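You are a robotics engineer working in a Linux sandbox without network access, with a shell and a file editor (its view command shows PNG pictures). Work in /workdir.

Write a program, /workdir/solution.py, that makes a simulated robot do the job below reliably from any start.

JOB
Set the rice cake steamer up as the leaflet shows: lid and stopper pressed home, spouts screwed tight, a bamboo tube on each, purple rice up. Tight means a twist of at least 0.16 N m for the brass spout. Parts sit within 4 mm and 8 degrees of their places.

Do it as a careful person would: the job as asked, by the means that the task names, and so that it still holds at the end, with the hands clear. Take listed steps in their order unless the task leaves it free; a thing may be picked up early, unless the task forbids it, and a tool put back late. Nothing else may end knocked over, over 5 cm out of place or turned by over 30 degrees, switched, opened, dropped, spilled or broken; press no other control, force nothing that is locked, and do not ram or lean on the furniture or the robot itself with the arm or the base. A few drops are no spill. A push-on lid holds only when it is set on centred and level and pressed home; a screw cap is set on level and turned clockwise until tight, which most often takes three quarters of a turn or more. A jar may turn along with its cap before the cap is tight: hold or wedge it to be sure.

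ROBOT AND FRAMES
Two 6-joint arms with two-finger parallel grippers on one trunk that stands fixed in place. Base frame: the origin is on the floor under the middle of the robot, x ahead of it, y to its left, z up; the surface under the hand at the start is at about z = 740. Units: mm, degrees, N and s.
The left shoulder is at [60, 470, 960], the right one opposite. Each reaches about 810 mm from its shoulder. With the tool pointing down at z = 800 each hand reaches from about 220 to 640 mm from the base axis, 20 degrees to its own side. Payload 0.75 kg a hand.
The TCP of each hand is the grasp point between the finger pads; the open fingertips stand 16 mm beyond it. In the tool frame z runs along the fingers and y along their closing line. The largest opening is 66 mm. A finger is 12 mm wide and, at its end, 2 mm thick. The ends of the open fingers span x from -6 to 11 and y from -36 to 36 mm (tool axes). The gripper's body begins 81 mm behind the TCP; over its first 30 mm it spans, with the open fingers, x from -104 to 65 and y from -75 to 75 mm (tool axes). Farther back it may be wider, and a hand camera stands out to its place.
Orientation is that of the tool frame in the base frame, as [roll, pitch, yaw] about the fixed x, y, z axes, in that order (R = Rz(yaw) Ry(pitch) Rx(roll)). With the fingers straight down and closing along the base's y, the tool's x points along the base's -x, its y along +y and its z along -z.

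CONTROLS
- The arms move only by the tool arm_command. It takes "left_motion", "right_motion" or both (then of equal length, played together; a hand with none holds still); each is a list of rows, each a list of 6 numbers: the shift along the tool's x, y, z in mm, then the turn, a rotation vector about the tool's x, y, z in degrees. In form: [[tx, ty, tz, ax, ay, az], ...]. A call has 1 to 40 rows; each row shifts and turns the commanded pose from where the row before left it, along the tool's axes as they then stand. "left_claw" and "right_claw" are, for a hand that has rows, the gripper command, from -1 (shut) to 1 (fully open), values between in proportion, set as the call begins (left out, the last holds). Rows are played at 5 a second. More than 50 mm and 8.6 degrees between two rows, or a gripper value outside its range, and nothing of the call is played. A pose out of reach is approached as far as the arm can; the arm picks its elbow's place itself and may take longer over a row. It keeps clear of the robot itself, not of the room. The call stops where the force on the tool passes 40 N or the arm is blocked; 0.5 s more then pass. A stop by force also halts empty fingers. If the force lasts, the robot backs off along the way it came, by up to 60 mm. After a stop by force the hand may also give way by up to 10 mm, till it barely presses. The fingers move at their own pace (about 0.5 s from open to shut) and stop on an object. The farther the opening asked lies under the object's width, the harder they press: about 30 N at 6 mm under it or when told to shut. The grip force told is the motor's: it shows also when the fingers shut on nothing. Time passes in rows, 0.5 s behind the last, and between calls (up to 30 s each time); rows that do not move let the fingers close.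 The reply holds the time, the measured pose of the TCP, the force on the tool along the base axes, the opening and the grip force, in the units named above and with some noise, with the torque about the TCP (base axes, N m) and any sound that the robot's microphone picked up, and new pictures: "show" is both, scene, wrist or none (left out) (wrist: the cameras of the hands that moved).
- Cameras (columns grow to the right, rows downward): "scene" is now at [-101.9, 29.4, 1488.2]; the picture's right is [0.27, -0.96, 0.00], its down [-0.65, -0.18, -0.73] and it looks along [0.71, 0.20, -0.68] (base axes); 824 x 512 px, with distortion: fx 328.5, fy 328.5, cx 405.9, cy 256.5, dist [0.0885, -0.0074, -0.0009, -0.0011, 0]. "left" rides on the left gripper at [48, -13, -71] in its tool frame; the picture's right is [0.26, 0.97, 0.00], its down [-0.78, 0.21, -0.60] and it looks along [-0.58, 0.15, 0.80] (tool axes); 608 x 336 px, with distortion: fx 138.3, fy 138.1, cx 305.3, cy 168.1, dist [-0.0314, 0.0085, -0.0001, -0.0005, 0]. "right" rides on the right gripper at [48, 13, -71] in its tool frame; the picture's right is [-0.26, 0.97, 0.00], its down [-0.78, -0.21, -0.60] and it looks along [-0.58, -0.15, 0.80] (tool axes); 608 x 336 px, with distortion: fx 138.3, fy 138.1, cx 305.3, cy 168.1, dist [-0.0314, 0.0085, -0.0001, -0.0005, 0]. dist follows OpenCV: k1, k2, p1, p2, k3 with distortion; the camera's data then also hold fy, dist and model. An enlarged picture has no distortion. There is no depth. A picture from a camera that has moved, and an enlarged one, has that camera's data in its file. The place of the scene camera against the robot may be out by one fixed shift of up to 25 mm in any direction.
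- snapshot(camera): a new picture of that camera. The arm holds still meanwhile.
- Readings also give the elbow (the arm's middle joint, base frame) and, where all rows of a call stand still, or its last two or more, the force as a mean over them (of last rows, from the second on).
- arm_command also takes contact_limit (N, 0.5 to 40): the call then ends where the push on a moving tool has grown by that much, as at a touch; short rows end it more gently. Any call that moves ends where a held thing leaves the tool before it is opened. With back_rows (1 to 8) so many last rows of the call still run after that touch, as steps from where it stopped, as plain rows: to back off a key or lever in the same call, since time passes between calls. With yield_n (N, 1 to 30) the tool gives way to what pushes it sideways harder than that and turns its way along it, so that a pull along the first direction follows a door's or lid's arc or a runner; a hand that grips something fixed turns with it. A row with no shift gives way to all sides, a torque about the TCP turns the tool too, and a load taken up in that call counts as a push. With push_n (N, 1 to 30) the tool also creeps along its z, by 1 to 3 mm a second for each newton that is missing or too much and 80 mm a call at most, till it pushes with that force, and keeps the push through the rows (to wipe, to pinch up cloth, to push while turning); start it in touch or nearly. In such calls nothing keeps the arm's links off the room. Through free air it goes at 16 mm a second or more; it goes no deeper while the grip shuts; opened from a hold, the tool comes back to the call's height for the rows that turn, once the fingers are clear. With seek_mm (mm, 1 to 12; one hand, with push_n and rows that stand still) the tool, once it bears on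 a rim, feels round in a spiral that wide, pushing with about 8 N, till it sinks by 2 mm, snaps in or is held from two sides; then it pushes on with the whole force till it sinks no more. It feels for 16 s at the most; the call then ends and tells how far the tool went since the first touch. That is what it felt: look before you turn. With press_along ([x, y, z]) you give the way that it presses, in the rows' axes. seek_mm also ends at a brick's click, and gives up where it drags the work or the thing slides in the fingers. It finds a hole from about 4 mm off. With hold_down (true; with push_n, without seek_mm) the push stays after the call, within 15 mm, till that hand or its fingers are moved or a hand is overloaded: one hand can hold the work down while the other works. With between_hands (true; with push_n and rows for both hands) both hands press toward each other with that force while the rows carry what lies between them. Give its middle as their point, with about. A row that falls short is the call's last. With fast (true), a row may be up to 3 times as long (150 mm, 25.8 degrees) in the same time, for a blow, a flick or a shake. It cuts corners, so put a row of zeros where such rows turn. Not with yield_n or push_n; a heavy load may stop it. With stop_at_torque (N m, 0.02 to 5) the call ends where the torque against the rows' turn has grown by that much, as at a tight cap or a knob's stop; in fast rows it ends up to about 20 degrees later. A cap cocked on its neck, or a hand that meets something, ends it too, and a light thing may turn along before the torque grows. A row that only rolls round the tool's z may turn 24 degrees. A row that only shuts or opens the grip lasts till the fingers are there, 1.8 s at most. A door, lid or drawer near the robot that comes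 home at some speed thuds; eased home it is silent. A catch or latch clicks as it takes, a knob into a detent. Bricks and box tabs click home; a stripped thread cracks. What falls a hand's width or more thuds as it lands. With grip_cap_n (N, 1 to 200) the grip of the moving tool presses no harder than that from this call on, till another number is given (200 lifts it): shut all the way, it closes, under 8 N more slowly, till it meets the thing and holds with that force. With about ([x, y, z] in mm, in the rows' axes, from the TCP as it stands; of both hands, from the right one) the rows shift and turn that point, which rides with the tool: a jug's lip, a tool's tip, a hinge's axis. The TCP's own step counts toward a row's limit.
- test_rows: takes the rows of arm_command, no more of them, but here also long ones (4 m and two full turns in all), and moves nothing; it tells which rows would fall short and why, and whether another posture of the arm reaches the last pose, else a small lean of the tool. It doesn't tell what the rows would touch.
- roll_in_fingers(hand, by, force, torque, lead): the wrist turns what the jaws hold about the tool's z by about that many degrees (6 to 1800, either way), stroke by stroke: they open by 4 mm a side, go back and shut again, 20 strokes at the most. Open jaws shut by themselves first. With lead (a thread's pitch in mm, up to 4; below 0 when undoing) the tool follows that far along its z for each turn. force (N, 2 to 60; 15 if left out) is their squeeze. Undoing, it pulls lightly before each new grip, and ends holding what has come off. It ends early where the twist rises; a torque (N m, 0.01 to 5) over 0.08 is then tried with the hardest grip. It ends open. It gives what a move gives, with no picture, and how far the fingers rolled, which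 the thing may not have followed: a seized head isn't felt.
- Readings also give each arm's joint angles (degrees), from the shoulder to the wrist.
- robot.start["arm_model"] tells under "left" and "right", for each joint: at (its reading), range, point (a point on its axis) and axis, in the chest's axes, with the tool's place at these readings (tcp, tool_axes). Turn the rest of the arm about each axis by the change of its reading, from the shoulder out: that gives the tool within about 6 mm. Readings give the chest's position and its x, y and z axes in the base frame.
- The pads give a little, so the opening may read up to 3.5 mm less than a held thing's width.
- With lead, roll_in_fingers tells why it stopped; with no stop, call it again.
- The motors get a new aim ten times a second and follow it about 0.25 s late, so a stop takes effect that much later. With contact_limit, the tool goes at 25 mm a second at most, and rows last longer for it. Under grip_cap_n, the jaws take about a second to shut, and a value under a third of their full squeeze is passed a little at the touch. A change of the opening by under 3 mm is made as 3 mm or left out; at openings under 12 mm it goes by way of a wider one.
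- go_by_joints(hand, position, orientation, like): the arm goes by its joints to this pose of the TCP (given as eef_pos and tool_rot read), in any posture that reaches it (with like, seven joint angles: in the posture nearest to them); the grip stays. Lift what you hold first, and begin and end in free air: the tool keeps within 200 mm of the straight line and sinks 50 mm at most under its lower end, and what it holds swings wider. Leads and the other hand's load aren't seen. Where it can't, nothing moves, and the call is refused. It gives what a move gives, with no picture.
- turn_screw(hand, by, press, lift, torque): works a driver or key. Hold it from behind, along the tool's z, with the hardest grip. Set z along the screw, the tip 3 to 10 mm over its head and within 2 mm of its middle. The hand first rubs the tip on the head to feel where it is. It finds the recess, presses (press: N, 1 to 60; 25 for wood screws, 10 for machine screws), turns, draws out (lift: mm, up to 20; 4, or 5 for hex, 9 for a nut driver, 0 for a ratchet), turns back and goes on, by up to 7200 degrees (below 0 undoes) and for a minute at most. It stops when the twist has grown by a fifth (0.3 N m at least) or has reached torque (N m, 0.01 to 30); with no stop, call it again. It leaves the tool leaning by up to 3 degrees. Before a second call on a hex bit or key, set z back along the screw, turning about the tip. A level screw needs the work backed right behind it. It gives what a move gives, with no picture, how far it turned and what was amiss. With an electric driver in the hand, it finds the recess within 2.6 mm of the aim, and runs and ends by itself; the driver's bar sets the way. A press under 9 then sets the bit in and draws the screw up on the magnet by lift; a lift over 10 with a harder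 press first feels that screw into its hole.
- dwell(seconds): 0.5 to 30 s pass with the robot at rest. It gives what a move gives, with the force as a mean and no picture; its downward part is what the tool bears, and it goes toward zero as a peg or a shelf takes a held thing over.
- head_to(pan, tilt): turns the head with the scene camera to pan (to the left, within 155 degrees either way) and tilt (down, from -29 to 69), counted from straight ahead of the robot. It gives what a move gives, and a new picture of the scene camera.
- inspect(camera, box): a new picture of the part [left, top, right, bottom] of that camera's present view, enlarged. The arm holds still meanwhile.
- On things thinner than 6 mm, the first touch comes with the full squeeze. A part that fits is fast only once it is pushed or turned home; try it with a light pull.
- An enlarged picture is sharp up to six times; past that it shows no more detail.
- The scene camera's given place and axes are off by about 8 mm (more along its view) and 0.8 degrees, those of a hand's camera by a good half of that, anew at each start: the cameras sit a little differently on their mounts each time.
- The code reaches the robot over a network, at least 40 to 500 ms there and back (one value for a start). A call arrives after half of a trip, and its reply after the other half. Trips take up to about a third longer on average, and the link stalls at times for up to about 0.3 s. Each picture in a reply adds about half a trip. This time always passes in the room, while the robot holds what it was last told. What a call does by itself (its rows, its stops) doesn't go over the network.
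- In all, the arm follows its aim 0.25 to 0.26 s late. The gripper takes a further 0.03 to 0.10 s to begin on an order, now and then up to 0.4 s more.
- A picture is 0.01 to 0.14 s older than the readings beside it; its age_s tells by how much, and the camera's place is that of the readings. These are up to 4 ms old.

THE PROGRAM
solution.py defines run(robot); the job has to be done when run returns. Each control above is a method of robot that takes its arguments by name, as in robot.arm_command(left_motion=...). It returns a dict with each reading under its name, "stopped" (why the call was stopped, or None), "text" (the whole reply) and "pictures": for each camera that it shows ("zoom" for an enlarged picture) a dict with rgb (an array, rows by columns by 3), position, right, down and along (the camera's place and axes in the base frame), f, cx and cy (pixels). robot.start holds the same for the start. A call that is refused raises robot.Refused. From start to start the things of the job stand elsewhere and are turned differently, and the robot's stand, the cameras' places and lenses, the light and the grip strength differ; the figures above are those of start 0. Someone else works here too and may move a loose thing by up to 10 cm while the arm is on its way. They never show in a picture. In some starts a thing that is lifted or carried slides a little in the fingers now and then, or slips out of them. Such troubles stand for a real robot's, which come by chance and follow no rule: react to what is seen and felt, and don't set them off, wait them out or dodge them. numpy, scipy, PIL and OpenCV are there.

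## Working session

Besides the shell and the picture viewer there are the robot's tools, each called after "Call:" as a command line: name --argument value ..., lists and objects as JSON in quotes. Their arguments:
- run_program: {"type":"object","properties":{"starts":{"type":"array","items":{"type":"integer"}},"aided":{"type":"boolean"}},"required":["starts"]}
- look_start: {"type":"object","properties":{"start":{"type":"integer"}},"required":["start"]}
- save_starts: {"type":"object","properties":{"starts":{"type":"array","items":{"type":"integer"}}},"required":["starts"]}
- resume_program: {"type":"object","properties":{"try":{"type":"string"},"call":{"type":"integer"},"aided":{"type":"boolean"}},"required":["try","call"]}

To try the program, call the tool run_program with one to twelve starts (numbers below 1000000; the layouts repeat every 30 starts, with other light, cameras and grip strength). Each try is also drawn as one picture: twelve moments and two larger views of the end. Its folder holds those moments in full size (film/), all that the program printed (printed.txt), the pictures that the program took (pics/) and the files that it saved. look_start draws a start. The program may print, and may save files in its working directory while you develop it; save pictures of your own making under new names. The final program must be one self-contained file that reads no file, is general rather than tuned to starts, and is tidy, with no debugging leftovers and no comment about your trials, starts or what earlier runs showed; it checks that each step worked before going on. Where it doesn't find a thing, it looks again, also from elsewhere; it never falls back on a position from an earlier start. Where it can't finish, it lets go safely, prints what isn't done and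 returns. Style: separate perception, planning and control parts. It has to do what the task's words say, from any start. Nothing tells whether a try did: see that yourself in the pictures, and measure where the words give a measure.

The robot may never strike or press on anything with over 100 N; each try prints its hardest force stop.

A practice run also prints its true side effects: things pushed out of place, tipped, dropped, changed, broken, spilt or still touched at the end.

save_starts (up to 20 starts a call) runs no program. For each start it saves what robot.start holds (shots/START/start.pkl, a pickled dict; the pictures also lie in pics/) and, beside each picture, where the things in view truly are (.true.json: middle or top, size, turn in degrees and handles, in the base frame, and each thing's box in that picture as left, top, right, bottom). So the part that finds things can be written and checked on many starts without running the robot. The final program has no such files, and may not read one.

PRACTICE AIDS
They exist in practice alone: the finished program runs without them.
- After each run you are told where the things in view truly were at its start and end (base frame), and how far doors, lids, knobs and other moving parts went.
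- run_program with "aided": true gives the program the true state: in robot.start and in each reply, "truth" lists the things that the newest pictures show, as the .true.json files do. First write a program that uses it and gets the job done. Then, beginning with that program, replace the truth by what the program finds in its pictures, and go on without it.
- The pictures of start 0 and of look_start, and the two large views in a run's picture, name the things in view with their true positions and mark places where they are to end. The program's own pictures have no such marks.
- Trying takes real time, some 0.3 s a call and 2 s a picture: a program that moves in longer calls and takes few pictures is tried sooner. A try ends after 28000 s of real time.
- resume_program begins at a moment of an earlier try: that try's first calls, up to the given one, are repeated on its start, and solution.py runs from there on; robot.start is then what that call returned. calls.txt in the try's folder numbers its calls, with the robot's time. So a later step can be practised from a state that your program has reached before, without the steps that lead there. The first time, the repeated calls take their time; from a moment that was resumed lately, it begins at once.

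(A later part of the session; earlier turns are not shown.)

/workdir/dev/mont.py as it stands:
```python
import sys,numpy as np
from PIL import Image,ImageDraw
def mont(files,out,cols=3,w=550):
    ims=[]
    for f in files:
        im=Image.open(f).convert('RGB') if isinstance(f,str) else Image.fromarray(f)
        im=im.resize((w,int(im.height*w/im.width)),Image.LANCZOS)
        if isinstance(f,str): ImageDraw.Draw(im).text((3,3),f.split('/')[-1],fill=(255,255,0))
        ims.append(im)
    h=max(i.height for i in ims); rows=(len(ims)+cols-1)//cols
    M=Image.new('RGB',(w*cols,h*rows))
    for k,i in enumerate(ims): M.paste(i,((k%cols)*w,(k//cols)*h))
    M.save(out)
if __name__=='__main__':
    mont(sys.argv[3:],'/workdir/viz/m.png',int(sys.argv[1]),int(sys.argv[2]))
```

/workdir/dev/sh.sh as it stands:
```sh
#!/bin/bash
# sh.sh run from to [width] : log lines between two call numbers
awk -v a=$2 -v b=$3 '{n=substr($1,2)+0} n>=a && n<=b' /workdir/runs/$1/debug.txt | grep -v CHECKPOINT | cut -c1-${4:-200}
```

```bash
cd /workdir; dev/sh.sh 025_start48 40 160 220 | grep -v " follow"
```

```text
[40 127s]    match boiler:0.62/590 d[-2.5  0.5  3.3 -0.2 -0.  -0.2] lid:0.59/334 d[ 0.8  5.   2.  -0.1 -0.4  0.3] tube:0.77/193 d[-2.8  0.5  1.9 -0.1  0.3 -0.1]
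[40 127s]    vs boiler true [499.0, 20.0, 792.0] y-158 t0 err [7.9 8.  1.7] lean 0.2 y22
[41 132s] BROUGHT [-1.3  0.6 31.7] lean 0.1 q [-45.  52.  37.  -1.  77.   8.]
[42 132s]    match lid:0.51/103 d[ 0.7  0.9  1.5  0.7 -0.7  0.4]
[43 132s]    match lid:0.60/102 d[ 1.   1.6  2.9  1.5 -0.9  0.3]
[43 132s] HOLD True gap 26.8 [ 1.6 -1.1  8.6] axis [-0.26  0.05 -0.96]
[43 132s]    vs lid true [494.0, 19.0, 889.0] y16 t1 err [10.8  9.4  2.9] lean 1.5 y142
[44 132s]    match boiler:0.60/516 d[-2.9  0.8  4.2 -0.3 -0.1 -0.1] lid:0.58/285 d[ 1.9  2.1 -0.  -0.8  0.3 -0.3] tube:0.80/123 d[-1.2  0.4  1.  -0.1  0.1 -0. ]
[44 132s]    vs boiler true [499.0, 20.0, 792.0] y-158 t0 err [8.6 7.5 1.9] lean 0.3 y22
[46 137s]    match lid:0.57/101 d[0.3 0.6 0.6 0.6 0.1 0. ]
[47 137s]    match boiler:0.62/462 d[-2.2  0.5  3.  -0.2 -0.1 -0.1] lid:0.55/269 d[ 1.4  1.3  2.  -0.5 -0.2 -0.4]
[52 145s] ALIGNED [ 0.8  0.5 14.5] lean 0.3
[56 151s] DIP err [ 0.8 -0.6  0.9] F [ 0.7 -0.8 -1.4]
[56 151s] LOWERED to 4.0 [ 0.8 -0.6  4.9] F [ 0.7 -0.8 -1.4]
[58 153s] DIP err [ 0.5 -0.1  0.8] F [ 3.1 -1.   3.4]
[59 155s] INSERTED [ 1.3 -0.7  3.8]
[60 158s] PRESS_HOME lid
[62 160s]    match lid:0.67/243 d[ 1.8  2.4 -1.  -1.2  0.5 -3.1] boiler:0.75/29 d[-1.2 -0.   0.6  0.1  0.2  0.5]
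[62 160s]    vs lid true [499.0, 19.0, 858.0] y17 t0 err [7.7 7.3 1.8] lean 1.2 y139
[65 166s]    match lid:0.72/174 d[ 1.   0.6  0.3  0.2 -0.4 -0.2]
[65 166s]    vs lid true [499.0, 19.0, 858.0] y17 t0 err [7.4 7.5 1.9] lean 1.0 y139
[73 180s] DIP err [-0.4 -0.1  1.8] F [ 3.3 -2.5  0.5]
[74 182s]  press 12 l [504.3  28.3 859.9]  F [ 3.2 -1.1 15.8] T [0.09 0.11 0.01] gap 37.9 0.4
[75 184s]    reply: heard: snap
[75 184s]  press 18 l [504.7  29.  859. ]  F [-1.   1.1 22.6] T [-0.05  0.27 -0.04] gap 37.9 0.7
[77 188s] SEAT lid [-1.  -1.   2.4] lean 1.0
[77 188s]    vs lid true [499.0, 19.0, 858.0] y17 t0 err [7.4 7.5 1.9] lean 1.0 y139 | boiler true [499.0, 20.0, 793.0] y-158 t0 err [8.8 7.5 1. ] lean 0.3 y22
[77 188s] STEP real 269 blu[503,300,746]l1 gre[508,-252,750]l1 boi[508,28,794]l0 lid[507,27,858]l1F lea[711,93,871]l0 tub[563,-178,819]l0 tub[502,-289,820]l0 tub[570,-352,819]l0 spo[661,-261,753]l102 spo[505,-222,757]l10
[77 188s] TAKE left lid [507.2   27.38 857.81] cost 4.6 pitch 15 roll 0 h 22.75 aux True
[79 190s]    match lid:0.74/239 d[-0.3  1.2  1.1 -0.3 -0.1  0.2]
[79 190s]    vs lid true [499.0, 20.0, 857.0] y18 t0 err [8.3 7.1 1. ] lean 0.6 y139
[82 196s]    match lid:0.75/188 d[ 0.3  0.8  0.6 -0.1 -0.3  0.1]
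[82 196s]    vs lid true [499.0, 20.0, 857.0] y18 t0 err [8.3 7.  1.1] lean 0.6 y139
[83 199s] SQUEEZE lid [3.2 0.9 7.8]
[84 201s] TOOK gap 27.4
[85 208s]    reply: stopped in row 28 (left hand): the held thing left the tool; the commanded pose is now the measured one
[85 208s] PRINT Setback: the left arm was stopped: stopped in row 28 (left hand): the held thing left the tool; the commanded pose is now the measured one
[94 221s]    match blue tray:0.82/112 d[-1.7 -4.9 -3.7 -0.1 -0.1 -0.4]
[94 221s]    match green tray:0.69/125 d[-1.5 -4.   0.2  0.1  0.   0.4]
[94 221s]    match boiler:0.50/480 d[  0.9 -12.8  15.5  -1.2  -1.2   0.5] lid:0.73/351 d[-17.5  -3.   -0.2   0.8   0.3   0.6]
[94 221s]    match leaflet:0.85/40 d[-3.8 -2.   0.8  0.1 -0.   0.4]
[94 221s]    match tube:0.84/162 d[-0.4  0.2  0.4  0.   0.   0. ]
[94 221s]    match tube:0.81/166 d[-0.9  0.9  0.8 -0.1  0.2  0. ]
[94 221s]    match tube:0.83/122 d[-0.6  1.1  0.6 -0.1  0.2  0. ]
[94 221s]    match spout:0.87/78 d[ 0.4  0.5 -0.4  0.6  0.   0.1]
[94 221s]    match spout:0.90/47 d[-0.6 -1.3  0.5 -0.3 -0.1 -0. ]
[94 221s]    match spout:0.51/46 d[ 3.6 -2.  -0.8  0.2  0.2  0. ]
[94 221s]    match stopper:0.75/57 d[-2.7 -0.2 -0.5 -0.5 -0.8 -0. ]
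[94 221s] STOCK blu[492,303,746]l1 gre[502,-248,750]l1 boi[443,83,793]l1 lid[443,82,857]l1F lea[704,94,871]l0 tub[561,-175,819]l0 tub[500,-285,820]l0 tub[568,-348,819]l0 spo[658,-258,753]l102 spo[503,-219,757]l102 spo[50
[94 221s] STEP real 309 blu[492,303,746]l1 gre[502,-248,750]l1 boi[443,83,793]l1 lid[443,82,857]l1F lea[704,94,871]l0 tub[561,-175,819]l0 tub[500,-285,820]l0 tub[568,-348,819]l0 spo[658,-258,753]l102 spo[503,-219,757]l10
[94 221s] TAKE left lid [442.72  82.31 856.72] cost 3.1 pitch 0 roll 0 h 22.0 aux True
[96 232s]    match lid:0.72/188 d[ 0.3  2.1  0.4  0.  -0.3  1.2] boiler:0.50/71 d[-1.4  0.1  0.7  0.2 -0.1  0.8] tube:0.68/31 d[ 3.3  2.2 -1.   0.5 -0.2  0.4] spout:0.76/24 d[ 0.5 -2.3  0.4 -0.9 -1.5 -0. ] spout:0.72/19 
[96 232s]    vs lid true [434.0, 71.0, 857.0] y19 t0 err [ 7.3 11.2  0.4] lean 0.6 y140
[98 237s]    match lid:0.73/203 d[ 0.9 -0.9  1.3 -0.2 -0.2  0.5] boiler:0.69/30 d[ 0.4  1.2 -0.3  0.2  0.1  1. ] tube:0.82/27 d[ 1.6  2.8 -0.7  0.4 -0.2  0.3] spout:0.77/34 d[ 0.2 -4.3 -0.5 -0.6 -0.9 -0.3] spout:0.80/1 d
[98 237s]    vs lid true [434.0, 71.0, 857.0] y19 t0 err [ 7.6 11.1  0.7] lean 0.7 y140
[100 242s]    match lid:0.68/183 d[ 0.4  0.2  1.3 -0.  -0.2  0.1] tube:0.82/30 d[ 0.5  0.1 -0.3  0.1 -0.1  0.1] tube:0.78/19 d[ 1.3  1.  -0.9  0.2 -0.2  0.1] spout:0.67/49 d[ 7.7 -5.3 -7.7 -3.3 -1.  -0.2] spout:0.75/31 d
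[100 242s]    vs lid true [434.0, 71.0, 857.0] y19 t0 err [ 7.7 11.7  0.9] lean 0.6 y140
[101 248s] SQUEEZE lid [ 2.9 -0.1  7.5]
[102 249s] TOOK gap 26.8
[107 259s]    match lid:0.73/189 d[ 6.1  3.3  2.  -0.1  0.2 -2.1] boiler:0.39/40 d[-5.5  3.7  0.7  0.  -0.  -1.8] tube:0.80/28 d[ 0.6  1.1  0.1  0.2 -0.   0.1] tube:0.74/12 d[ 1.2  1.6 -0.2  0.3 -0.2  0.1] spout:0.52/28 
[107 259s]    vs lid true [410.0, 82.0, 857.0] y17 t0 err [ 8.8 10.7  0.2] lean 0.4 y138
[107 259s] STEP real 351 blu[493,303,746]l1 gre[505,-247,750]l1 boi[419,93,793]l0 lid[419,93,857]l0F lea[707,96,871]l0 tub[564,-174,819]l0 tub[504,-285,819]l0 tub[572,-347,819]l0 spo[659,-256,755]l102 spo[507,-218,756]l1
[108 268s] TAKE right spout [ 506.99 -218.12  755.71] cost 5.8 pitch 50 roll 1 h 25 aux False
[110 277s]    match spout:0.87/72 d[ 0.3  0.2 -0.5 -0.2  1.  -0. ] tube:0.82/190 d[-3.5  0.5  3.1 -0.1  0.2  0. ] tube:0.69/150 d[ 2.  -0.7 -1.5  0.  -0.2  0. ] tube:0.48/34 d[ 0.4 -0.1 -0.3 -0.   0.2  0. ] spout:0.85/12
[110 277s]    vs spout true [493.0, -227.0, 757.0] y169 t102 err [13.8  8.6 -1.3] lean 101.9 y-11
[112 282s]    match spout:0.80/160 d[ 0.7 -0.6  8.1  0.   0.2 -0.2] tube:0.74/45 d[-6.9  2.  -3.7  0.3  0.7  0.4] tube:0.73/67 d[-7.1  0.9 -4.3 -0.   1.2  0.4] spout:0.80/70 d[ 5.5  4.2  4.   0.1 -0.6  0.7] spout:0.36/12
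[112 282s]    vs spout true [493.0, -227.0, 757.0] y169 t102 err [11.9  8.4 -0.5] lean 102.5 y-12
[114 288s]    match spout:0.84/155 d[0.4 0.5 0.6 0.2 0.5 0. ] tube:0.76/46 d[-0.6 -0.8 -0.9 -0.3  0.  -0. ] spout:0.88/37 d[ 1.4 -1.3 -1.1  0.3 -0.  -0.1] spout:0.33/120 d[ 1.  -0.1 -0.7  0.2 -0.3 -0.1]
[114 288s]    vs spout true [493.0, -227.0, 757.0] y169 t102 err [11.1  8.2 -0.3] lean 102.6 y-12
[119 301s] SQUEEZE spout [15.  -7.2 14.8]
[120 303s] TOOK gap 18.6
[122 306s]    match spout:0.85/129 d[ 0.9  0.8 -2.2  2.5 -0.8 -0.3]
[122 306s] HOLD True gap 18.4 [13.8  0.  16.5] axis [ 0.74  0.03 -0.67]
[122 306s]    vs spout true [494.0, -222.0, 790.0] y103 t100 err [11.   8.8  1. ] lean 101.2 y-2
[124 313s]    match lid:0.80/167 d[ 1.9  4.  -0.1  0.3  0.8  0.5] boiler:0.56/147 d[-4.5 -2.   0.1  0.1 -0.6  0.6] spout:0.84/87 d[ 0.3  0.3 -0.2  0.8 -0.3 -0.1]
[124 313s]    vs lid true [410.0, 82.0, 857.0] y17 t0 err [7.8 9.3 0.5] lean 0.4 y137
[125 319s] BROUGHT [-2.3 -3.4  7.7] lean 1.0 q [41. 41. 74. 54. 49. 90.]
[126 319s]    match spout:0.81/137 d[ 0.1  0.2  0.2  0.6 -0.4 -0. ]
[126 319s] HOLD True gap 18.4 [14.1  0.1 16.2] axis [ 0.74  0.04 -0.68]
[126 319s]    vs spout true [426.0, 32.0, 877.0] y-62 t2 err [5.3 6.5 0.3] lean 0.9 y98
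[127 319s]    match lid:0.77/223 d[ 0.9  3.  -0.3 -0.3 -0.8  0.3] boiler:0.70/40 d[-3.3 -0.3 -0.7  0.2 -0.1  1. ] spout:0.85/63 d[ 0.2  0.1 -0.1  0.2 -0.  -0.2] stopper:0.49/13 d[-0.9 -0.  -0.1 -0.7 -0.2  0.1]
[127 319s]    vs lid true [410.0, 82.0, 857.0] y17 t0 err [8.1 8.3 0.6] lean 0.4 y138
[130 327s] DIP err [-0.1  0.4  1. ] F [-0.8  0.1  0.5]
[130 327s] LOWERED to -1 [-0.1  0.4  0. ] F [-0.8  0.1  0.5]
[133 332s]    match spout:0.84/205 d[ 0.5 -0.3  1.  -0.7 -0.2  0. ] boiler:0.60/119 d[ 0.7 -0.4  0.8  0.5 -0.4  0.7] lid:0.66/268 d[-0.4 -0.3  0.8 -0.4 -0.2 -0. ]
[133 332s]    vs spout true [425.0, 34.0, 869.0] y-62 t0 err [8.3 7.6 1. ] lean 0.3 y97
[134 339s] STEP real 453 blu[494,301,746]l1 gre[504,-249,750]l1 boi[419,90,793]l0 lid[418,90,858]l0F lea[706,93,871]l0 tub[563,-176,819]l0 tub[503,-287,819]l0 tub[570,-349,819]l0 spo[659,-259,754]l102 spo[433,42,870]l0 s
[134 339s] TAKE left spout [433.26  41.64 870.01] cost 2.9 pitch 0 roll 0 h 10 aux False
[136 344s]    match spout:0.81/49 d[-1.9 -0.3  0.5  0.7 -0.2  0.4] lid:0.66/170 d[-1.8  1.   0.3 -0.1 -0.2  0.2]
[136 344s]    vs spout true [425.0, 34.0, 869.0] y-62 t0 err [8.7 7.1 1.1] lean 0.3 y97
[138 349s]    match spout:0.78/202 d[ 0.4  0.2  1.4 -0.3 -0.5 -0.5] lid:0.64/155 d[-0.1 -0.   0.9 -0.6  0.1  0.3]
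[138 349s]    vs spout true [425.0, 34.0, 869.0] y-62 t0 err [8.7 7.2 1.2] lean 0.5 y97
[140 353s]    match spout:0.80/183 d[-0.4  0.2  1.1 -0.1 -0.3 -0.1] lid:0.68/158 d[-0.5  0.5  0.8 -0.3  0.1  0. ]
[140 353s]    vs spout true [425.0, 34.0, 869.0] y-62 t0 err [8.8 7.1 1.3] lean 0.6 y97
[141 357s] SQUEEZE spout [ 2.4  0.4 12. ]
[142 359s] PRINT Setback: the fingers closed to 20 mm on the spout
[150 372s]    match blue tray:0.83/112 d[-0.6  0.3 -2.7  0.4 -0.2  0.1]
[150 372s]    match green tray:0.73/126 d[-0.9 -1.1  1.6 -0.  -0.3 -0.6]
[150 372s]    match boiler:0.68/261 d[-1.6  1.6  1.3 -0.1  1.  -0.3] lid:0.71/377 d[ 0.2 -2.7 -1.7  0.9  0.1 -0.5] spout:0.82/98 d[-0.7  2.6 -1.2  0.3  0.7 -0.4]
[150 372s]    match leaflet:0.85/40 d[-0.8 -0.1  0.6  0.1 -0.   0.1]
[150 372s]    match tube:0.84/162 d[0.3 0.1 0.1 0.  0.  0. ]
[150 372s]    match tube:0.81/166 d[-0.3  0.7  0.7  0.1  0.  -0. ]
[150 372s]    match tube:0.84/122 d[-0.3  0.2  0.3  0.  -0.   0. ]
[150 372s]    match spout:0.85/78 d[ 1.6 -2.  -0.4 -0.4  0.4 -0.1]
[150 372s]    match spout:0.03/86 d[-0.8 -1.2 -0.8 -0.8  0.2 -0.1]
[150 372s]    match stopper:0.75/56 d[ 0.3  0.1 -0.4 -0.1 -0.5 -0. ]
[150 372s]    match spout:0.42/71 d[ 5.8 -5.   3.   2.  -0.3  0.3]
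[150 372s]    match spout:0.43/62 d[-4.   0.5  3.9 -0.6  1.6  0. ]
[150 372s]    match spout:0.36/62 d[ 1.8 -1.7  0.   0.4 -1.8 -0. ]
[150 372s]    match spout:0.00/0 d[ 2.2  0.1  1.7 -1.7  0.7 -0.2]
[150 372s]    match spout:0.39/74 d[ 1.2  1.4 -0.5 -3.6 -1.8 -0.5]
[150 372s]    match spout:0.84/89 d[-0.7  0.7 -0.  -0.1  0.  -0. ]
[150 372s]    match spout:0.75/60 d[ 0.6 -0.5 -0.1  2.  -1.5  0.3]
[150 372s]    match spout:0.63/58 d[-13.6  -3.   19.5   0.6  -0.7   0. ]
[150 372s]    match spout:0.48/88 d[ 0.5  1.9  0.8  3.8 -1.   0.5]
[150 372s]    match spout:0.44/89 d[-1.3  1.   0.4  2.   1.2  0.3]
[150 372s]    match spout:0.44/61 d[10.1 -6.1 11.8 -4.4 -0.6 -0.5]
[150 372s]    match spout:0.49/68 d[-3.7 -3.4  0.   0.4 -0.3  0.1]
[150 372s]    match spout:0.83/87 d[-0.6  0.8 -0.1  0.1  0.  -0. ]
[150 372s]    match spout:0.76/57 d[ 6.6 -0.3  5.7  2.8 -4.3  0.4]
[150 372s]    match spout:0.49/61 d[-3.9  2.6 -4.   1.7  1.9  0.2]
[150 372s]    match spout:0.62/58 d[-13.3  -2.9  19.2   0.5  -1.   -0. ]
[150 372s]    match spout:0.49/88 d[-2.2 -0.   1.2  1.9 -3.   0.3]
[150 372s]    match spout:0.47/88 d[-3.9  3.2  2.4  4.4 -0.8  0.6]
[150 372s]    match spout:0.44/66 d[-2.1 -1.6  0.8 -0.1  0.3 -0. ]
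[150 372s] STOCK blu[493,301,746]l1 gre[504,-248,750]l1 boi[419,91,793]l0 lid[419,91,858]l0F lea[706,93,871]l1 tub[563,-176,819]l0 tub[503,-287,819]l0 tub[570,-348,819]l0 spo[659,-259,754]l102 spo[430,40,870]l0 spo[452,-
[150 372s] STEP real 499 blu[493,301,746]l1 gre[504,-248,750]l1 boi[419,91,793]l0 lid[419,91,858]l0F lea[706,93,871]l1 tub[563,-176,819]l0 tub[503,-287,819]l0 tub[570,-348,819]l0 spo[659,-259,754]l102 spo[430,40,870]l0 s
[150 372s] TAKE left spout [430.3  40.2 870.1] cost 3.9 pitch 0 roll 0 h 10 aux False
[152 390s]    match spout:0.82/94 d[-3.7 -0.1  0.8  0.   0.1  0.3] lid:0.65/213 d[-2.4  2.   0.9 -0.1 -0.3  0. ]
[152 390s]    vs spout true [421.0, 31.0, 869.0] y-63 t0 err [9.1 8.5 1.6] lean 0.1 y96
[154 395s]    match spout:0.81/200 d[-1.   0.3  0.2 -0.3 -0.8 -0.4] lid:0.65/171 d[-0.8  0.5  0.2 -0.6  0.2  0.4]
[154 395s]    vs spout true [421.0, 31.0, 869.0] y-63 t0 err [9.  8.1 1.6] lean 0.5 y96
[156 399s]    match spout:0.84/183 d[-0.9  0.2  0.3 -0.1 -0.5 -0.1] lid:0.69/148 d[-0.7  0.6  0.3 -0.3  0.1  0.1]
[156 399s]    vs spout true [421.0, 31.0, 869.0] y-63 t0 err [8.9 8.  1.6] lean 0.6 y96
[157 402s] SQUEEZE spout [ 3.9  0.1 10.4]
[158 404s] PRINT Setback: the fingers closed to 20 mm on the spout
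```

View /workdir/runs/025_start48/film.png

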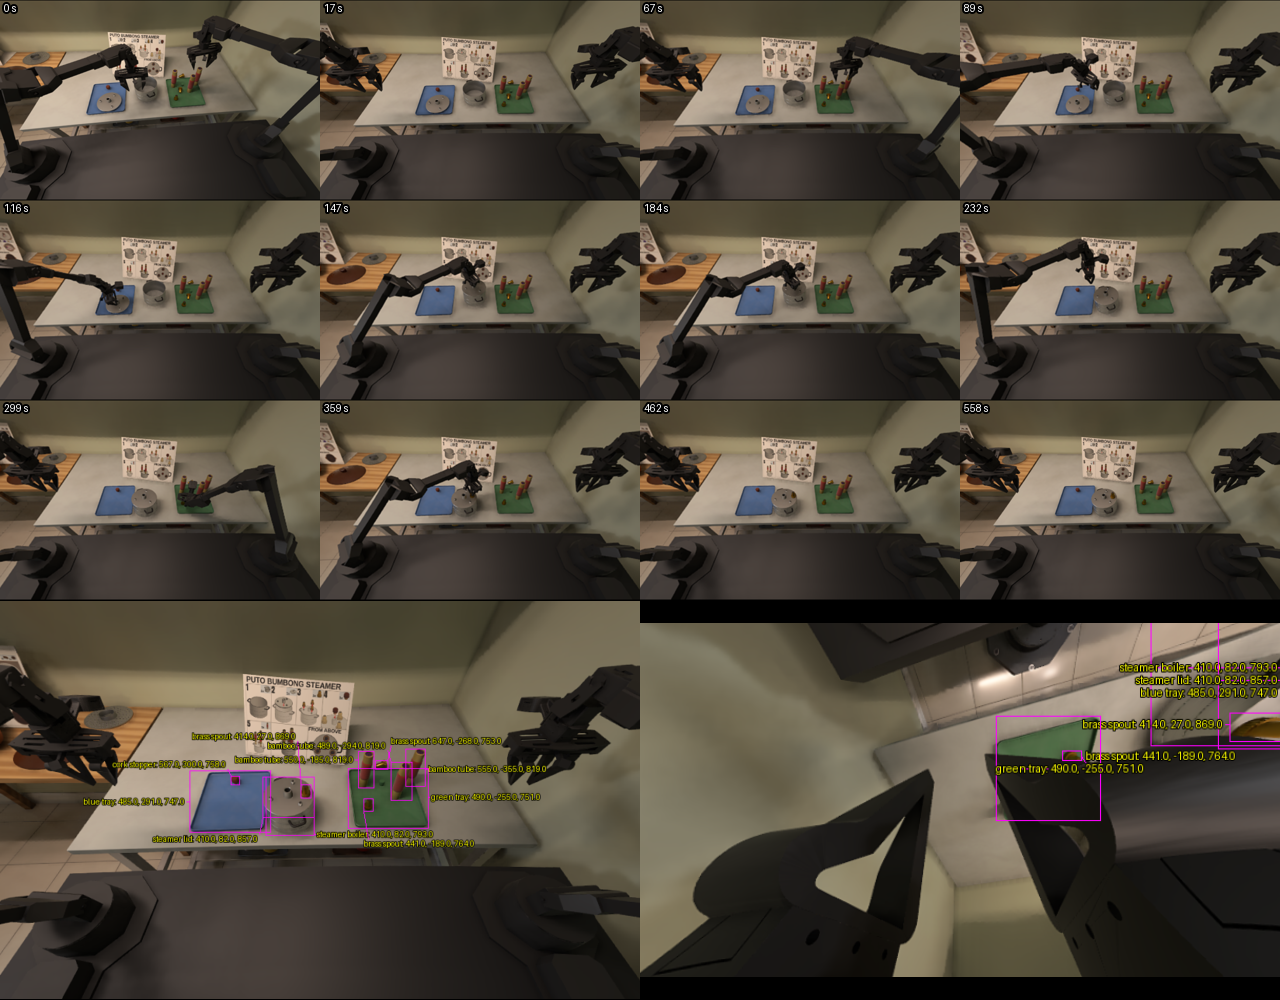

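```bash
cd /workdir; ls runs/025_start48 | head -80 | tr '\n' ' '; dev/sh.sh 025_start48 0 40 260 | grep -v " follow" | grep -v "match spout\|match tube\|match stopper" | cut -c1-420;  grep "STOCK" runs/025_start48/debug.txt | head -2; python3 dev/mont.py 2 700 runs/025_start48/m0140.png runs/025_start48/m0156.png runs/025_start48/m0138.png runs/025_start48/m0114.png
```

```text
calls.txt ck_job_107.pkl ck_job_134.pkl ck_job_150.pkl ck_job_166.pkl ck_job_186.pkl ck_job_209.pkl ck_job_27.pkl ck_job_77.pkl ck_job_94.pkl debug.txt film film.png log.pkl m0012.png m0013.png m0014.png m0015.png m0016.png m0017.png m0019.png m0021.png m0023.png m0025.png m0027.png m0029.png m0031.png m0033.png m0037.png m0038.png m0040.png m0042.png m0043.png m0044.png m0046.png m0047.png m0062.png m0065.png m0079.png m0082.png m0094.png m0096.png m0098.png m0100.png m0107.png m0110.png m0112.png m0114.png m0122.png m0124.png m0126.png m0127.png m0133.png m0136.png m0138.png m0140.png m0150.png m0152.png m0154.png m0156.png m0166.png m0168.png m0170.png m0174.png m0186.png m0188.png m0190.png m0195.png m0209.png m0211.png m0214.png m0216.png pics printed.txt solution.py [12 15s]    match blue tray:0.92/160 d[-4.7  6.6 -2.4 -0.2 -0.1  2. ]
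[12 15s]    match blue tray:0.61/160 d[13.4  3.6 25.8  0.3  0.2  1.9]
[12 15s]    match blue tray:0.91/160 d[12.7  5.6  5.2  0.1 -0.3 11.9]
[12 15s]    match blue tray:0.61/160 d[22.6 -0.2 26.9  0.2  0.1 -8. ]
[12 15s]    match blue tray:0.61/160 d[-24.7  -5.8  25.6  -0.3  -0.3   6.9]
[12 15s]    match blue tray:0.22/160 d[ 2.4  2.  -2.2 -0.1 -0.1  0.7]
[12 15s]    match blue tray:0.59/160 d[ -3.7  -3.   -1.9   0.1   0.2 -11. ]
[13 15s]    match green tray:0.64/196 d[-0.3  4.4  0.2  0.5  0.2  1. ]
[13 15s]    match green tray:0.40/196 d[7.1 2.  2.  0.3 0.1 0.3]
[13 15s]    match green tray:0.34/196 d[ 1.4 -0.7 -8.8  0.1 -0.   4.4]
[13 15s]    match green tray:0.52/196 d[  5.4 -16.3   4.7   0.4   0.1 -13.5]
[13 15s]    match green tray:0.18/196 d[-27.3  22.2 -23.5  -0.1  -0.   -5.4]
[13 15s]    match green tray:0.19/196 d[-0.  -6.  -8.1 -0.1  0.   4. ]
[13 15s]    match green tray:0.18/196 d[ 6.8 -7.9 -1.9 -0.1 -0.3  6.7]
[14 15s]    match boiler:0.64/747 d[-17.2   6.7  19.6  -0.7   0.   -8.2]
[14 15s]    match boiler:0.56/728 d[-18.4  -2.7  19.7  -0.7  -0.2   3.2]
[14 15s]    match boiler:0.54/753 d[14.5 11.5 19.6  0.4  0.6 -0.5]
[14 15s]    match boiler:0.51/770 d[-11.5  14.5  19.6  -0.6   0.4   0.6]
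[14 15s]    match boiler:0.50/779 d[-2.7 18.3 19.6 -0.3  0.6  0. ]
[14 15s]    match boiler:0.51/772 d[ 6.8 17.3 19.7  0.1  0.7  0.3]
[14 15s]    match boiler:0.61/747 d[-7.3  2.3 10.1 -0.9 -0.4 -0.8]
[15 15s]    match lid:0.70/459 d[-0.5  4.9  5.3 -0.3  0.6  1.5]
[15 15s]    match lid:0.70/459 d[-4.2 -2.6  5.2 -0.4 -0.5 -2.5]
[15 15s]    match lid:0.57/459 d[-3.8  3.2  5.2 -0.6  0.3 -0.6]
[15 15s]    match lid:0.57/458 d[-4.9  0.7  5.1 -0.7 -0.1 -0.5]
[16 15s]    match leaflet:0.95/96 d[-23.7   2.   16.   -0.1  -0.1  -3.2]
[16 15s]    match leaflet:0.51/100 d[ 0.9  3.8  4.7  0.1 -0.1 -7.8]
[16 15s]    match leaflet:0.35/100 d[ 49.2  31.6 -34.8  -0.    0.    4.3]
[16 15s]    match leaflet:0.44/100 d[  0.5   3.1  -7.8   0.3   0.1 -11. ]
[16 15s]    match leaflet:0.22/100 d[-33.9  -0.3  17.5   0.    0.   -3.3]
[16 15s]    match leaflet:0.29/100 d[-19.5  -1.5  11.3   0.2  -0.  -10.3]
[16 15s]    match leaflet:0.29/100 d[ 14.    7.  -18.9   0.1   0.1   2.9]
[17 15s]    match fingers:0.97/116 d[ 7.7  0.6 -1.8  0.3  0.5 -0.1]
[19 66s]    match green tray:0.82/43 d[-14.3 -39.5  -7.   -2.8   4.5  -5.1] boiler:0.64/66 d[-6.9 19.2 12.9  5.7 -0.  -3.8] tube:0.80/37 d[-32.3   8.3  -4.    4.5   2.6  -4.7] tube:0.69/66 d[-42.4  13.4  -8.6   4.4   2.3  -4.9] tube:0.64/64 d[-47.1   8.3 -18. 
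[21 75s]    match green tray:0.85/26 d[ 0.7  7.   5.6  0.9 -0.3 -0.2] boiler:0.70/169 d[ 7.1 -4.3  3.6  0.1 -0.7  0.2] tube:0.79/36 d[ 8.8 -1.4  5.1  0.2 -1.3  0.4] tube:0.74/55 d[ 6.5  0.4  6.9  0.4 -1.6  0.4] tube:0.62/17 d[ 8.3 -1.   5.8 -0.  -1.6  0.4] spo
[23 84s]    match fingers:0.51/123 d[ 8.2  3.3  1.2 -1.2  0.   1. ]
[25 89s]    match blue tray:0.81/31 d[ 3.  -7.9 14.7  0.5  1.6 -3.1] boiler:0.61/144 d[-21.    5.2   6.4   1.7  -1.5  -3. ] lid:0.84/117 d[ 4.2  7.8 15.1 -2.1 -1.9 -2.4] tube:0.00/0 d[-32.5  -5.7   0.9   1.8  -0.6  -3.1] spout:0.00/0 d[ 1.6 39.5 -2.4  3.1 -1.6
[27 95s]    match blue tray:0.87/38 d[-1.6  6.   1.4  0.2  0.3  0.4] lid:0.79/149 d[-1.8 -6.   1.  -0.6 -0.1  0.6] stopper:0.80/33 d[ 9.2  1.8 -1.4 -0.6 -0.9  0.5]
[27 95s] STOCK blu[509,299,746]l1 gre[509,-254,750]l1 boi[512,26,794]l0 lid[454,284,765]l0 lea[716,89,871]l0 tub[566,-181,819]l0 tub[503,-291,820]l0 tub[571,-355,819]l0 spo[663,-265,753]l102 spo[507,-224,757]l102 spo[506,-230,758]l101 sto[585,308,759]l1
[27 95s] STEP real 156 blu[509,299,746]l1 gre[509,-254,750]l1 boi[512,26,794]l0 lid[454,284,765]l0 lea[716,89,871]l0 tub[566,-181,819]l0 tub[503,-291,820]l0 tub[571,-355,819]l0 spo[663,-265,753]l102 spo[507,-224,757]l102 spo[506,-230,758]l101 sto[585,308,759]l
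[27 95s] TAKE left lid [454.14 283.72 765.28] cost 6.6 pitch 15 roll 0 h 22.75 aux False
[29 101s]    match lid:0.81/244 d[ 7.3  0.7 -0.9 -1.  -0.6  0.5]
[29 101s]    vs lid true [442.0, 277.0, 764.0] y-3 t0 err [6.4 7.7 1.7] lean 0.0 y117
[31 106s]    match lid:0.73/243 d[ 4.   1.9 -0.5  0.2 -0.4 -0.1] stopper:0.63/39 d[-4.5  1.7  0.7  0.3  0.4 -0.2]
[31 106s]    vs lid true [442.0, 277.0, 764.0] y-3 t0 err [4.8 8.3 1.6] lean 0.2 y117
[33 111s]    match lid:0.75/172 d[-0.2  0.3  0.7  0.1 -0.3 -0.3] boiler:0.65/115 d[-2.5  0.7 -0.4  0.7  0.8 -0.2] tube:0.85/18 d[-1.6 -2.9 -2.3  0.3 -0.2 -0.3] stopper:0.82/15 d[ 1.1 -0.8 -0.4  0.2  0.1 -0.3]
[33 111s]    vs lid true [442.0, 277.0, 764.0] y-3 t0 err [5.5 7.9 1.6] lean 0.1 y117
[34 116s] SQUEEZE lid [3.6 0.1 8.4]
[35 118s] TOOK gap 26.8
[37 120s]    match lid:0.49/106 d[-0.5  2.9  0.7  3.6  0.4  0.9]
[38 120s]    match lid:0.47/105 d[-2.   1.5 -2.   1.8  0.3  4.6]
[38 120s] HOLD True gap 26.8 [ 2.2 -0.4 11.3] axis [-0.25  0.03 -0.97]
[38 120s]    vs lid true [435.0, 276.0, 799.0] y-3 t1 err [10.9  8.3 -0.5] lean 2.4 y122
[40 127s]    match boiler:0.62/590 d[-2.5  0.5  3.3 -0.2 -0.  -0.2] lid:0.59/334 d[ 0.8  5.   2.  -0.1 -0.4  0.3] tube:0.77/193 d[-2.8  0.5  1.9 -0.1  0.3 -0.1]
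[40 127s]    vs boiler true [499.0, 20.0, 792.0] y-158 t0 err [7.9 8.  1.7] lean 0.2 y22
[27 95s] STOCK blu[509,299,746]l1 gre[509,-254,750]l1 boi[512,26,794]l0 lid[454,284,765]l0 lea[716,89,871]l0 tub[566,-181,819]l0 tub[503,-291,820]l0 tub[571,-355,819]l0 spo[663,-265,753]l102 spo[507,-224,757]l102 spo[506,-230,758]l101 sto[585,308,759]l1
[94 221s] STOCK blu[492,303,746]l1 gre[502,-248,750]l1 boi[443,83,793]l1 lid[443,82,857]l1F lea[704,94,871]l0 tub[561,-175,819]l0 tub[500,-285,820]l0 tub[568,-348,819]l0 spo[658,-258,753]l102 spo[503,-219,757]l102 spo[501,-223,757]l101 sto[572,312,759]l1
```

View /workdir/viz/m.png

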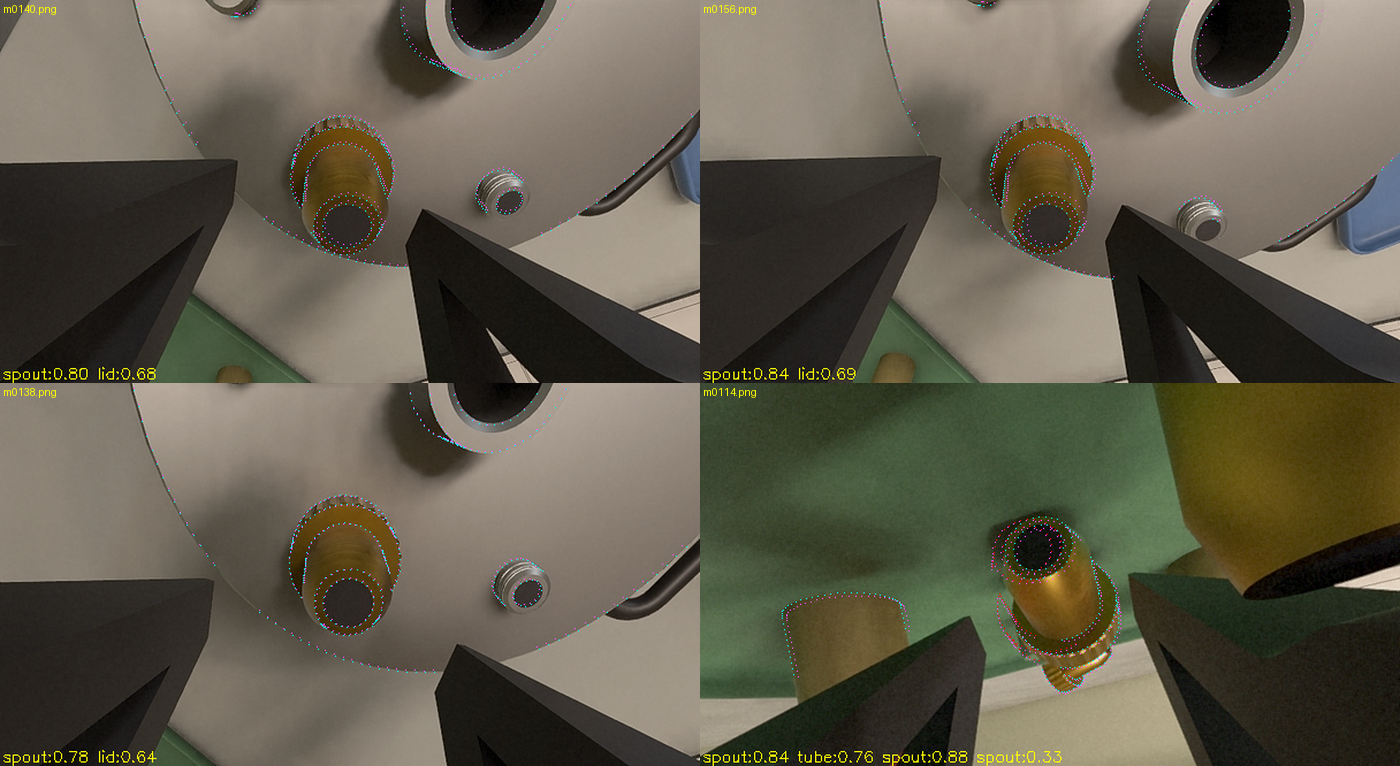

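```bash
cd /workdir; grep -h "match fingers" runs/02[0-5]*/debug.txt | cut -c1-100; python3 dev/mont.py 2 800 runs/025_start48/m0023.png runs/025_start48/m0017.png; cat src/32_edges.py
```

```text
[17 13s]    match fingers:0.94/120 d[ 3.9 -0.4  1.2 -0.2  0.1 -0.7]
[23 70s]    match fingers:0.97/119 d[-3.1  1.4  3.9  0.1  0.6  0.3]
[17 14s]    match fingers:0.94/106 d[ 10.1  -0.6 -10.4   0.1   0.4  -0. ]
[23 74s]    match fingers:0.97/110 d[ 3.2 -7.9 -3.2  0.2  0.2  0.3]
[17 14s]    match fingers:0.94/110 d[-5.6 -0.7 -2.7  0.  -0.2 -0.5]
[23 85s]    match fingers:0.97/122 d[-3.1 -2.   7.8  0.5  0.2 -0.2]
[17 13s]    match fingers:0.95/111 d[ 8.2  0.3 -5.8 -0.6  0.   0.1]
[23 74s]    match fingers:0.97/116 d[-0.1 -0.7 -0.9  0.2  0.4 -0. ]
[17 15s]    match fingers:0.93/115 d[ 9.   3.3 -2.1 -0.2  0.7 -0.8]
[23 83s]    match fingers:0.98/123 d[-5.3  0.9 10.8  0.4  0.1  0.3]
[17 13s]    match fingers:0.96/117 d[-3.4 -1.1  2.  -0.2  0.1 -0.4]
[23 80s]    match fingers:0.96/120 d[ 0.4  3.6  2.2 -0.2 -0.2  0.3]
[17 15s]    match fingers:0.94/113 d[ 4.4  2.4 -3.5 -0.6 -0.4 -0.1]
[23 85s]    match fingers:0.97/120 d[-2.6 -0.9  5.6  0.5  0.5  0.2]
[17 13s]    match fingers:0.96/129 d[-0.6  0.  11.5 -0.2  0.5  0.1]
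[23 79s]    match fingers:0.95/109 d[ 3.5 -6.4 -5.2  0.4 -0.   0.6]
[17 13s]    match fingers:0.96/119 d[ 0.  -2.5  0.4 -0.1  0.2 -0.1]
[23 79s]    match fingers:0.95/115 d[ 1.  -0.5 -3.3 -0.  -0.   0.1]
[17 15s]    match fingers:0.98/116 d[ 7.7  0.6 -1.9  0.3  0.5 -0.1]
[23 87s]    match fingers:0.52/121 d[ 8.3  3.6  1.  -0.8  0.   1.2]
[17 13s]    match fingers:0.95/111 d[ 8.2  0.3 -5.8 -0.6 -0.   0.1]
[23 72s]    match fingers:0.97/116 d[-0.1 -0.7 -0.9  0.2  0.4 -0. ]
[17 14s]    match fingers:0.94/113 d[ 4.4  2.4 -3.5 -0.6 -0.4 -0.1]
[23 83s]    match fingers:0.97/120 d[-2.6 -0.9  5.7  0.5  0.5  0.2]
[17 13s]    match fingers:0.96/129 d[-0.6  0.  11.5 -0.2  0.5  0.1]
[23 75s]    match fingers:0.95/109 d[ 3.5 -6.4 -5.3  0.3  0.   0.6]
[17 15s]    match fingers:0.97/116 d[ 7.7  0.6 -1.8  0.3  0.5 -0.1]
[23 84s]    match fingers:0.51/123 d[ 8.2  3.3  1.2 -1.2  0.   1. ]

class View:
    """A picture together with the frame of its camera."""
    DIRECTIONS, WHITE = 8, np.float32([0.07, 0.13])

    def __init__(self, picture, frame):
        self.frame, self.rgb, self.chroma, self.maps = frame, picture["rgb"], None, (None, None)
        self.size = np.array(self.rgb.shape[1::-1])
        self.focus = np.array([picture["f"], picture.get("fy", picture["f"])])
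        self.centre, self.distortion = np.array([picture["cx"], picture["cy"]]), picture.get("dist")
        self.tones = cv2.GaussianBlur(np.log(self.rgb.astype(np.float32) + 12), (0, 0), 0.9)

    @property
    def eye(self):
        return self.frame.pose[:3, 3]

    def lens(self, points):
        n = points[..., :2] / np.maximum(points[..., 2:], 1e-3)
        if self.distortion is not None:
            k1, k2, p1, p2, k3 = self.distortion
            x, y = n[..., 0], n[..., 1]
            r2 = np.minimum(x * x + y * y, 9)
            gain = 1 + r2 * (k1 + r2 * (k2 + r2 * k3))
            n = np.stack([x * gain + 2 * p1 * x * y + p2 * (r2 + 2 * x * x),
                          y * gain + p1 * (r2 + 2 * y * y) + 2 * p2 * x * y], -1)
        return n * self.focus + self.centre

    def project(self, points):
        return self.lens(apply(inv(self.frame.pose), points))

    def shows(self, pixels, border=3):
        return np.all((pixels > border) & (pixels < self.size - 1 - border), -1)

    def at(self, image, points):
        """Values of an image where some points show; zero outside the picture."""
        seen = apply(inv(self.frame.pose), points)
        pixels = self.lens(seen)
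        index = np.clip(np.round(pixels), 0, self.size - 1).astype(int)
        return image[index[..., 1], index[..., 0]] * (self.shows(pixels, 0) & (seen[..., 2] > 10))

    def paint(self, names):
        """How well each pixel has one of some colours, from 0 to 1."""
        if self.chroma is None:
            tones = np.log(cv2.GaussianBlur(self.rgb, (0, 0), 1.0).astype(np.float32) + 4)
            self.chroma = tones[..., :2] - tones[..., 1:]
            greys = self.chroma[(norm(self.chroma - self.WHITE) < 0.2) & (tones[..., 1] > 4)]
            self.chroma -= np.median(np.vstack([greys, self.WHITE]), 0)
        misses = [((self.chroma - paint[:2]) / paint[2:]) ** 2 for paint in np.float32([PAINTS[n] for n in names])]
        return np.exp(-0.5 * np.min([miss[..., 0] + miss[..., 1] for miss in misses], 0))

    def edges(self, pixels, normals, reach):
        """The strongest edges along each normal: their offsets in pixels, and weights from 0 to 1."""
        steps = np.arange(-reach - 1.5, reach + 1.6, 0.5)
        line = pixels[:, None] + steps[:, None] * normals[:, None]
        tones = sum(cv2.remap(self.tones, (line + k * normals[:, None, ::-1] * [1, -1]).astype(np.float32), None,
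                              cv2.INTER_CUBIC, borderMode=cv2.BORDER_REPLICATE) for k in (-1.5, 0, 1.5)) / 3
        slope = norm(tones[:, 2:] - tones[:, :-2])
        before, at, after = slope[:, :-2], slope[:, 1:-1], slope[:, 2:]
        peaks = np.where((at > before) & (at >= after), at, 0)
        offsets = steps[2:-2] + 0.25 * (before - after) / np.minimum(before - 2 * at + after, -1e-9)
        best = np.argsort(-peaks, 1)[:, :4]
        peaks, offsets = np.take_along_axis(peaks, best, 1), np.take_along_axis(offsets, best, 1)
        return np.where(peaks > 0, offsets, 0), peaks ** 2 / (peaks ** 2 + 0.07 ** 2)

    def edge_maps(self, blur):
        """For each direction of the normal, how clearly an edge runs near each pixel."""
        level = round(np.log(blur) / np.log(1.4))
        if self.maps[0] != level:
            tones = cv2.GaussianBlur(self.tones, (0, 0), 0.8)
            gx, gy = (cv2.Sobel(tones, -1, *order) / 8 for order in ((1, 0), (0, 1)))
            xx, xy, yy = (np.einsum("ijk,ijk->ij", a, b) for a, b in ((gx, gx), (gx, gy), (gy, gy)))
            strength, size = (xx + yy) / (xx + yy + 0.04 ** 2), 2 * np.hypot(2 * xy, xx - yy) + 1e-12
            blur, wide, maps = 1.4 ** level, int(7 * 1.4 ** level + 7) | 1, []
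            for angle in np.linspace(0, 2 * np.pi, self.DIRECTIONS, endpoint=False, dtype=np.float32):
                agreement = 0.5 + ((xx - yy) * np.cos(angle) + 2 * xy * np.sin(angle)) / size
                near = cv2.GaussianBlur(strength * agreement * agreement * agreement, (0, 0), blur)
                maps.append(near - 0.6 * cv2.blur(cv2.blur(near, (wide, wide)), (wide, wide)))
            self.maps = level, np.array(maps)
        return self.maps[1]

    def edge_support(self, maps, pixels, normals):
        """Mean of the edge maps along outlines; pixels may hold many outlines."""
        which = np.round(bearing(normals) / 180 * self.DIRECTIONS).astype(int) % self.DIRECTIONS
        at = np.clip(np.round(pixels), 0, self.size - 1).astype(int)
        return (maps[which, at[..., 1], at[..., 0]] * self.shows(pixels, 1)).mean(-1)


class Outline:
    """The edges of a kind of thing at some pose, as far as a view can show them."""

    def __init__(self, view, kind, T, blockers=(), spacing=4):
        eye = apply(inv(T), [view.eye])[0]
        edge = np.vstack([piece.outline(eye, spacing * norm(eye) / view.focus[0]) for piece in kind.pieces])
        edge = edge[~np.any([piece.hides(edge[:, :3], eye, -0.05) for piece in kind.pieces], 0)]
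        whole, seen = len(edge), apply(inv(view.frame.pose) @ T, edge[:, :3])
        edge = edge[view.shows(view.lens(seen)) & (seen[:, 2] > 10)]
        for blocker in blockers:
            edge = edge[~blocker.hides(apply(T, edge[:, :3]), view.eye)]
        self.view, self.points, self.directions = view, edge[:, :3], edge[:, 3:]
        self.share = len(edge) / max(whole, 1)

    def __len__(self):
        return len(self.points)

    def at(self, T):
        """Pixels, normals, and how the pixels follow a small step of the thing."""
        seen = inv(self.view.frame.pose) @ T
        pixels = self.view.lens(apply(seen, self.points))
        by_shift = np.stack([self.view.lens(apply(seen, self.points + 0.05 * axis)) - pixels
                             for axis in np.eye(3)], -1) / 0.05
        by_turn = np.radians(np.cross(self.points[:, None], by_shift))
        along = unit(np.einsum("nij,nj->ni", by_shift, self.directions))
        return pixels, along[:, ::-1] * [-1, 1], np.concatenate([by_shift, by_turn], -1)


class Match:
    """Fits the outlines of some things to a view, within their joint doubt."""
    SEARCH_SIZE = 5000

    def __init__(self, view, kinds, poses, spread, blockers):
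        self.view, self.kinds, self.poses, self.spread, self.blockers = view, kinds, poses, spread, blockers
        self.precision = inv(spread + 1e-6 * np.eye(len(spread)))
        self.steps = np.zeros(len(spread))
        self.trace()
        scale = self.search()
        for scale in np.geomspace(scale, 0.8, 4):
            self.trace()
            self.refine(scale)
        self.refine(0.8)

    def pose(self, i):
        return self.poses[i] @ from_step(self.steps[6 * i:6 * i + 6])

    def trace(self):
        self.outlines = [Outline(self.view, kind, self.pose(i), self.blockers[i])
                         for i, kind in enumerate(self.kinds)]

    def linearise(self):
        parts = [outline.at(self.pose(i)) for i, outline in enumerate(self.outlines)]
        owner = np.repeat(np.arange(len(parts)), [len(outline) for outline in self.outlines])
        pixels, normals, own = (np.concatenate(column) for column in zip(*parts))
        flow = np.zeros((len(owner), 2, len(parts), 6))
        flow[np.arange(len(owner)), :, owner] = own
        return pixels, normals, flow.reshape(len(owner), 2, len(self.steps)), owner

    def search(self):
        """Tries a grid over the ways in which the doubt moves the outlines most; gives the error left."""
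        pixels, normals, flow, _ = self.linearise()
        if len(pixels) < 10:
            return 1.0
        some = np.linspace(0, len(pixels) - 1, min(len(pixels), 200)).astype(int)
        pixels, normals, flow = pixels[some], normals[some], flow[some]
        root = np.linalg.cholesky(self.spread + 1e-6 * np.eye(len(self.spread)))
        _, sizes, modes = np.linalg.svd(np.einsum("ni,nij->nj", normals, flow) @ root / np.sqrt(len(pixels)), False)
        if sizes[0] < 1.5:
            return 2.0
        for pitch in np.geomspace(1.2, 40, 40):
            halves = np.round(3 * sizes / pitch - 0.3).astype(int)[:6]
            if np.prod(2 * halves + 1) <= self.SEARCH_SIZE:
                break
        draws = np.array(combinations(*[np.arange(-h, h + 1) * pitch / (s + 1e-9) for h, s in zip(halves, sizes)])).T
        steps = draws @ modes[:len(halves)] @ root.T
        support = self.view.edge_support(self.view.edge_maps(0.8 * pitch),
                                         pixels + np.einsum("nij,kj->kni", flow, steps), normals)
        self.steps = steps[np.argmax(support - 0.012 * support.max() * (draws ** 2).sum(1))]
        return max(2.0, 1.2 * pitch)

    def refine(self, scale):
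        pixels, normals, flow, owner = self.linearise()
        count = len(self.kinds)
        self.information, self.pull = np.zeros((6 * count, 6 * count)), np.zeros(6 * count)
        self.scores = np.zeros(count)
        if len(pixels) == 0:
            return
        offsets, weights = self.view.edges(pixels, normals, int(2.5 * scale + 1))
        J = np.einsum("ni,nij->nj", normals, flow)
        offsets, steps = offsets + (J @ self.steps)[:, None], self.steps
        for _ in range(8):
            near = weights * np.exp(-0.5 * ((offsets - (J @ steps)[:, None]) / scale) ** 2)
            trust = 1 / (near.sum(1) + 0.15) / (4 * scale ** 2)
            self.information = J.T @ (J * (trust * near.sum(1))[:, None])
            self.pull = J.T @ (trust * (near * offsets).sum(1))
            steps = np.linalg.solve(self.information + self.precision, self.pull)
        self.steps = steps
        hits = (weights * np.exp(-0.5 * (offsets - (J @ steps)[:, None]) ** 2)).max(1)
        self.scores = np.bincount(owner, hits, count) / np.maximum(np.bincount(owner, None, count), 1)
```

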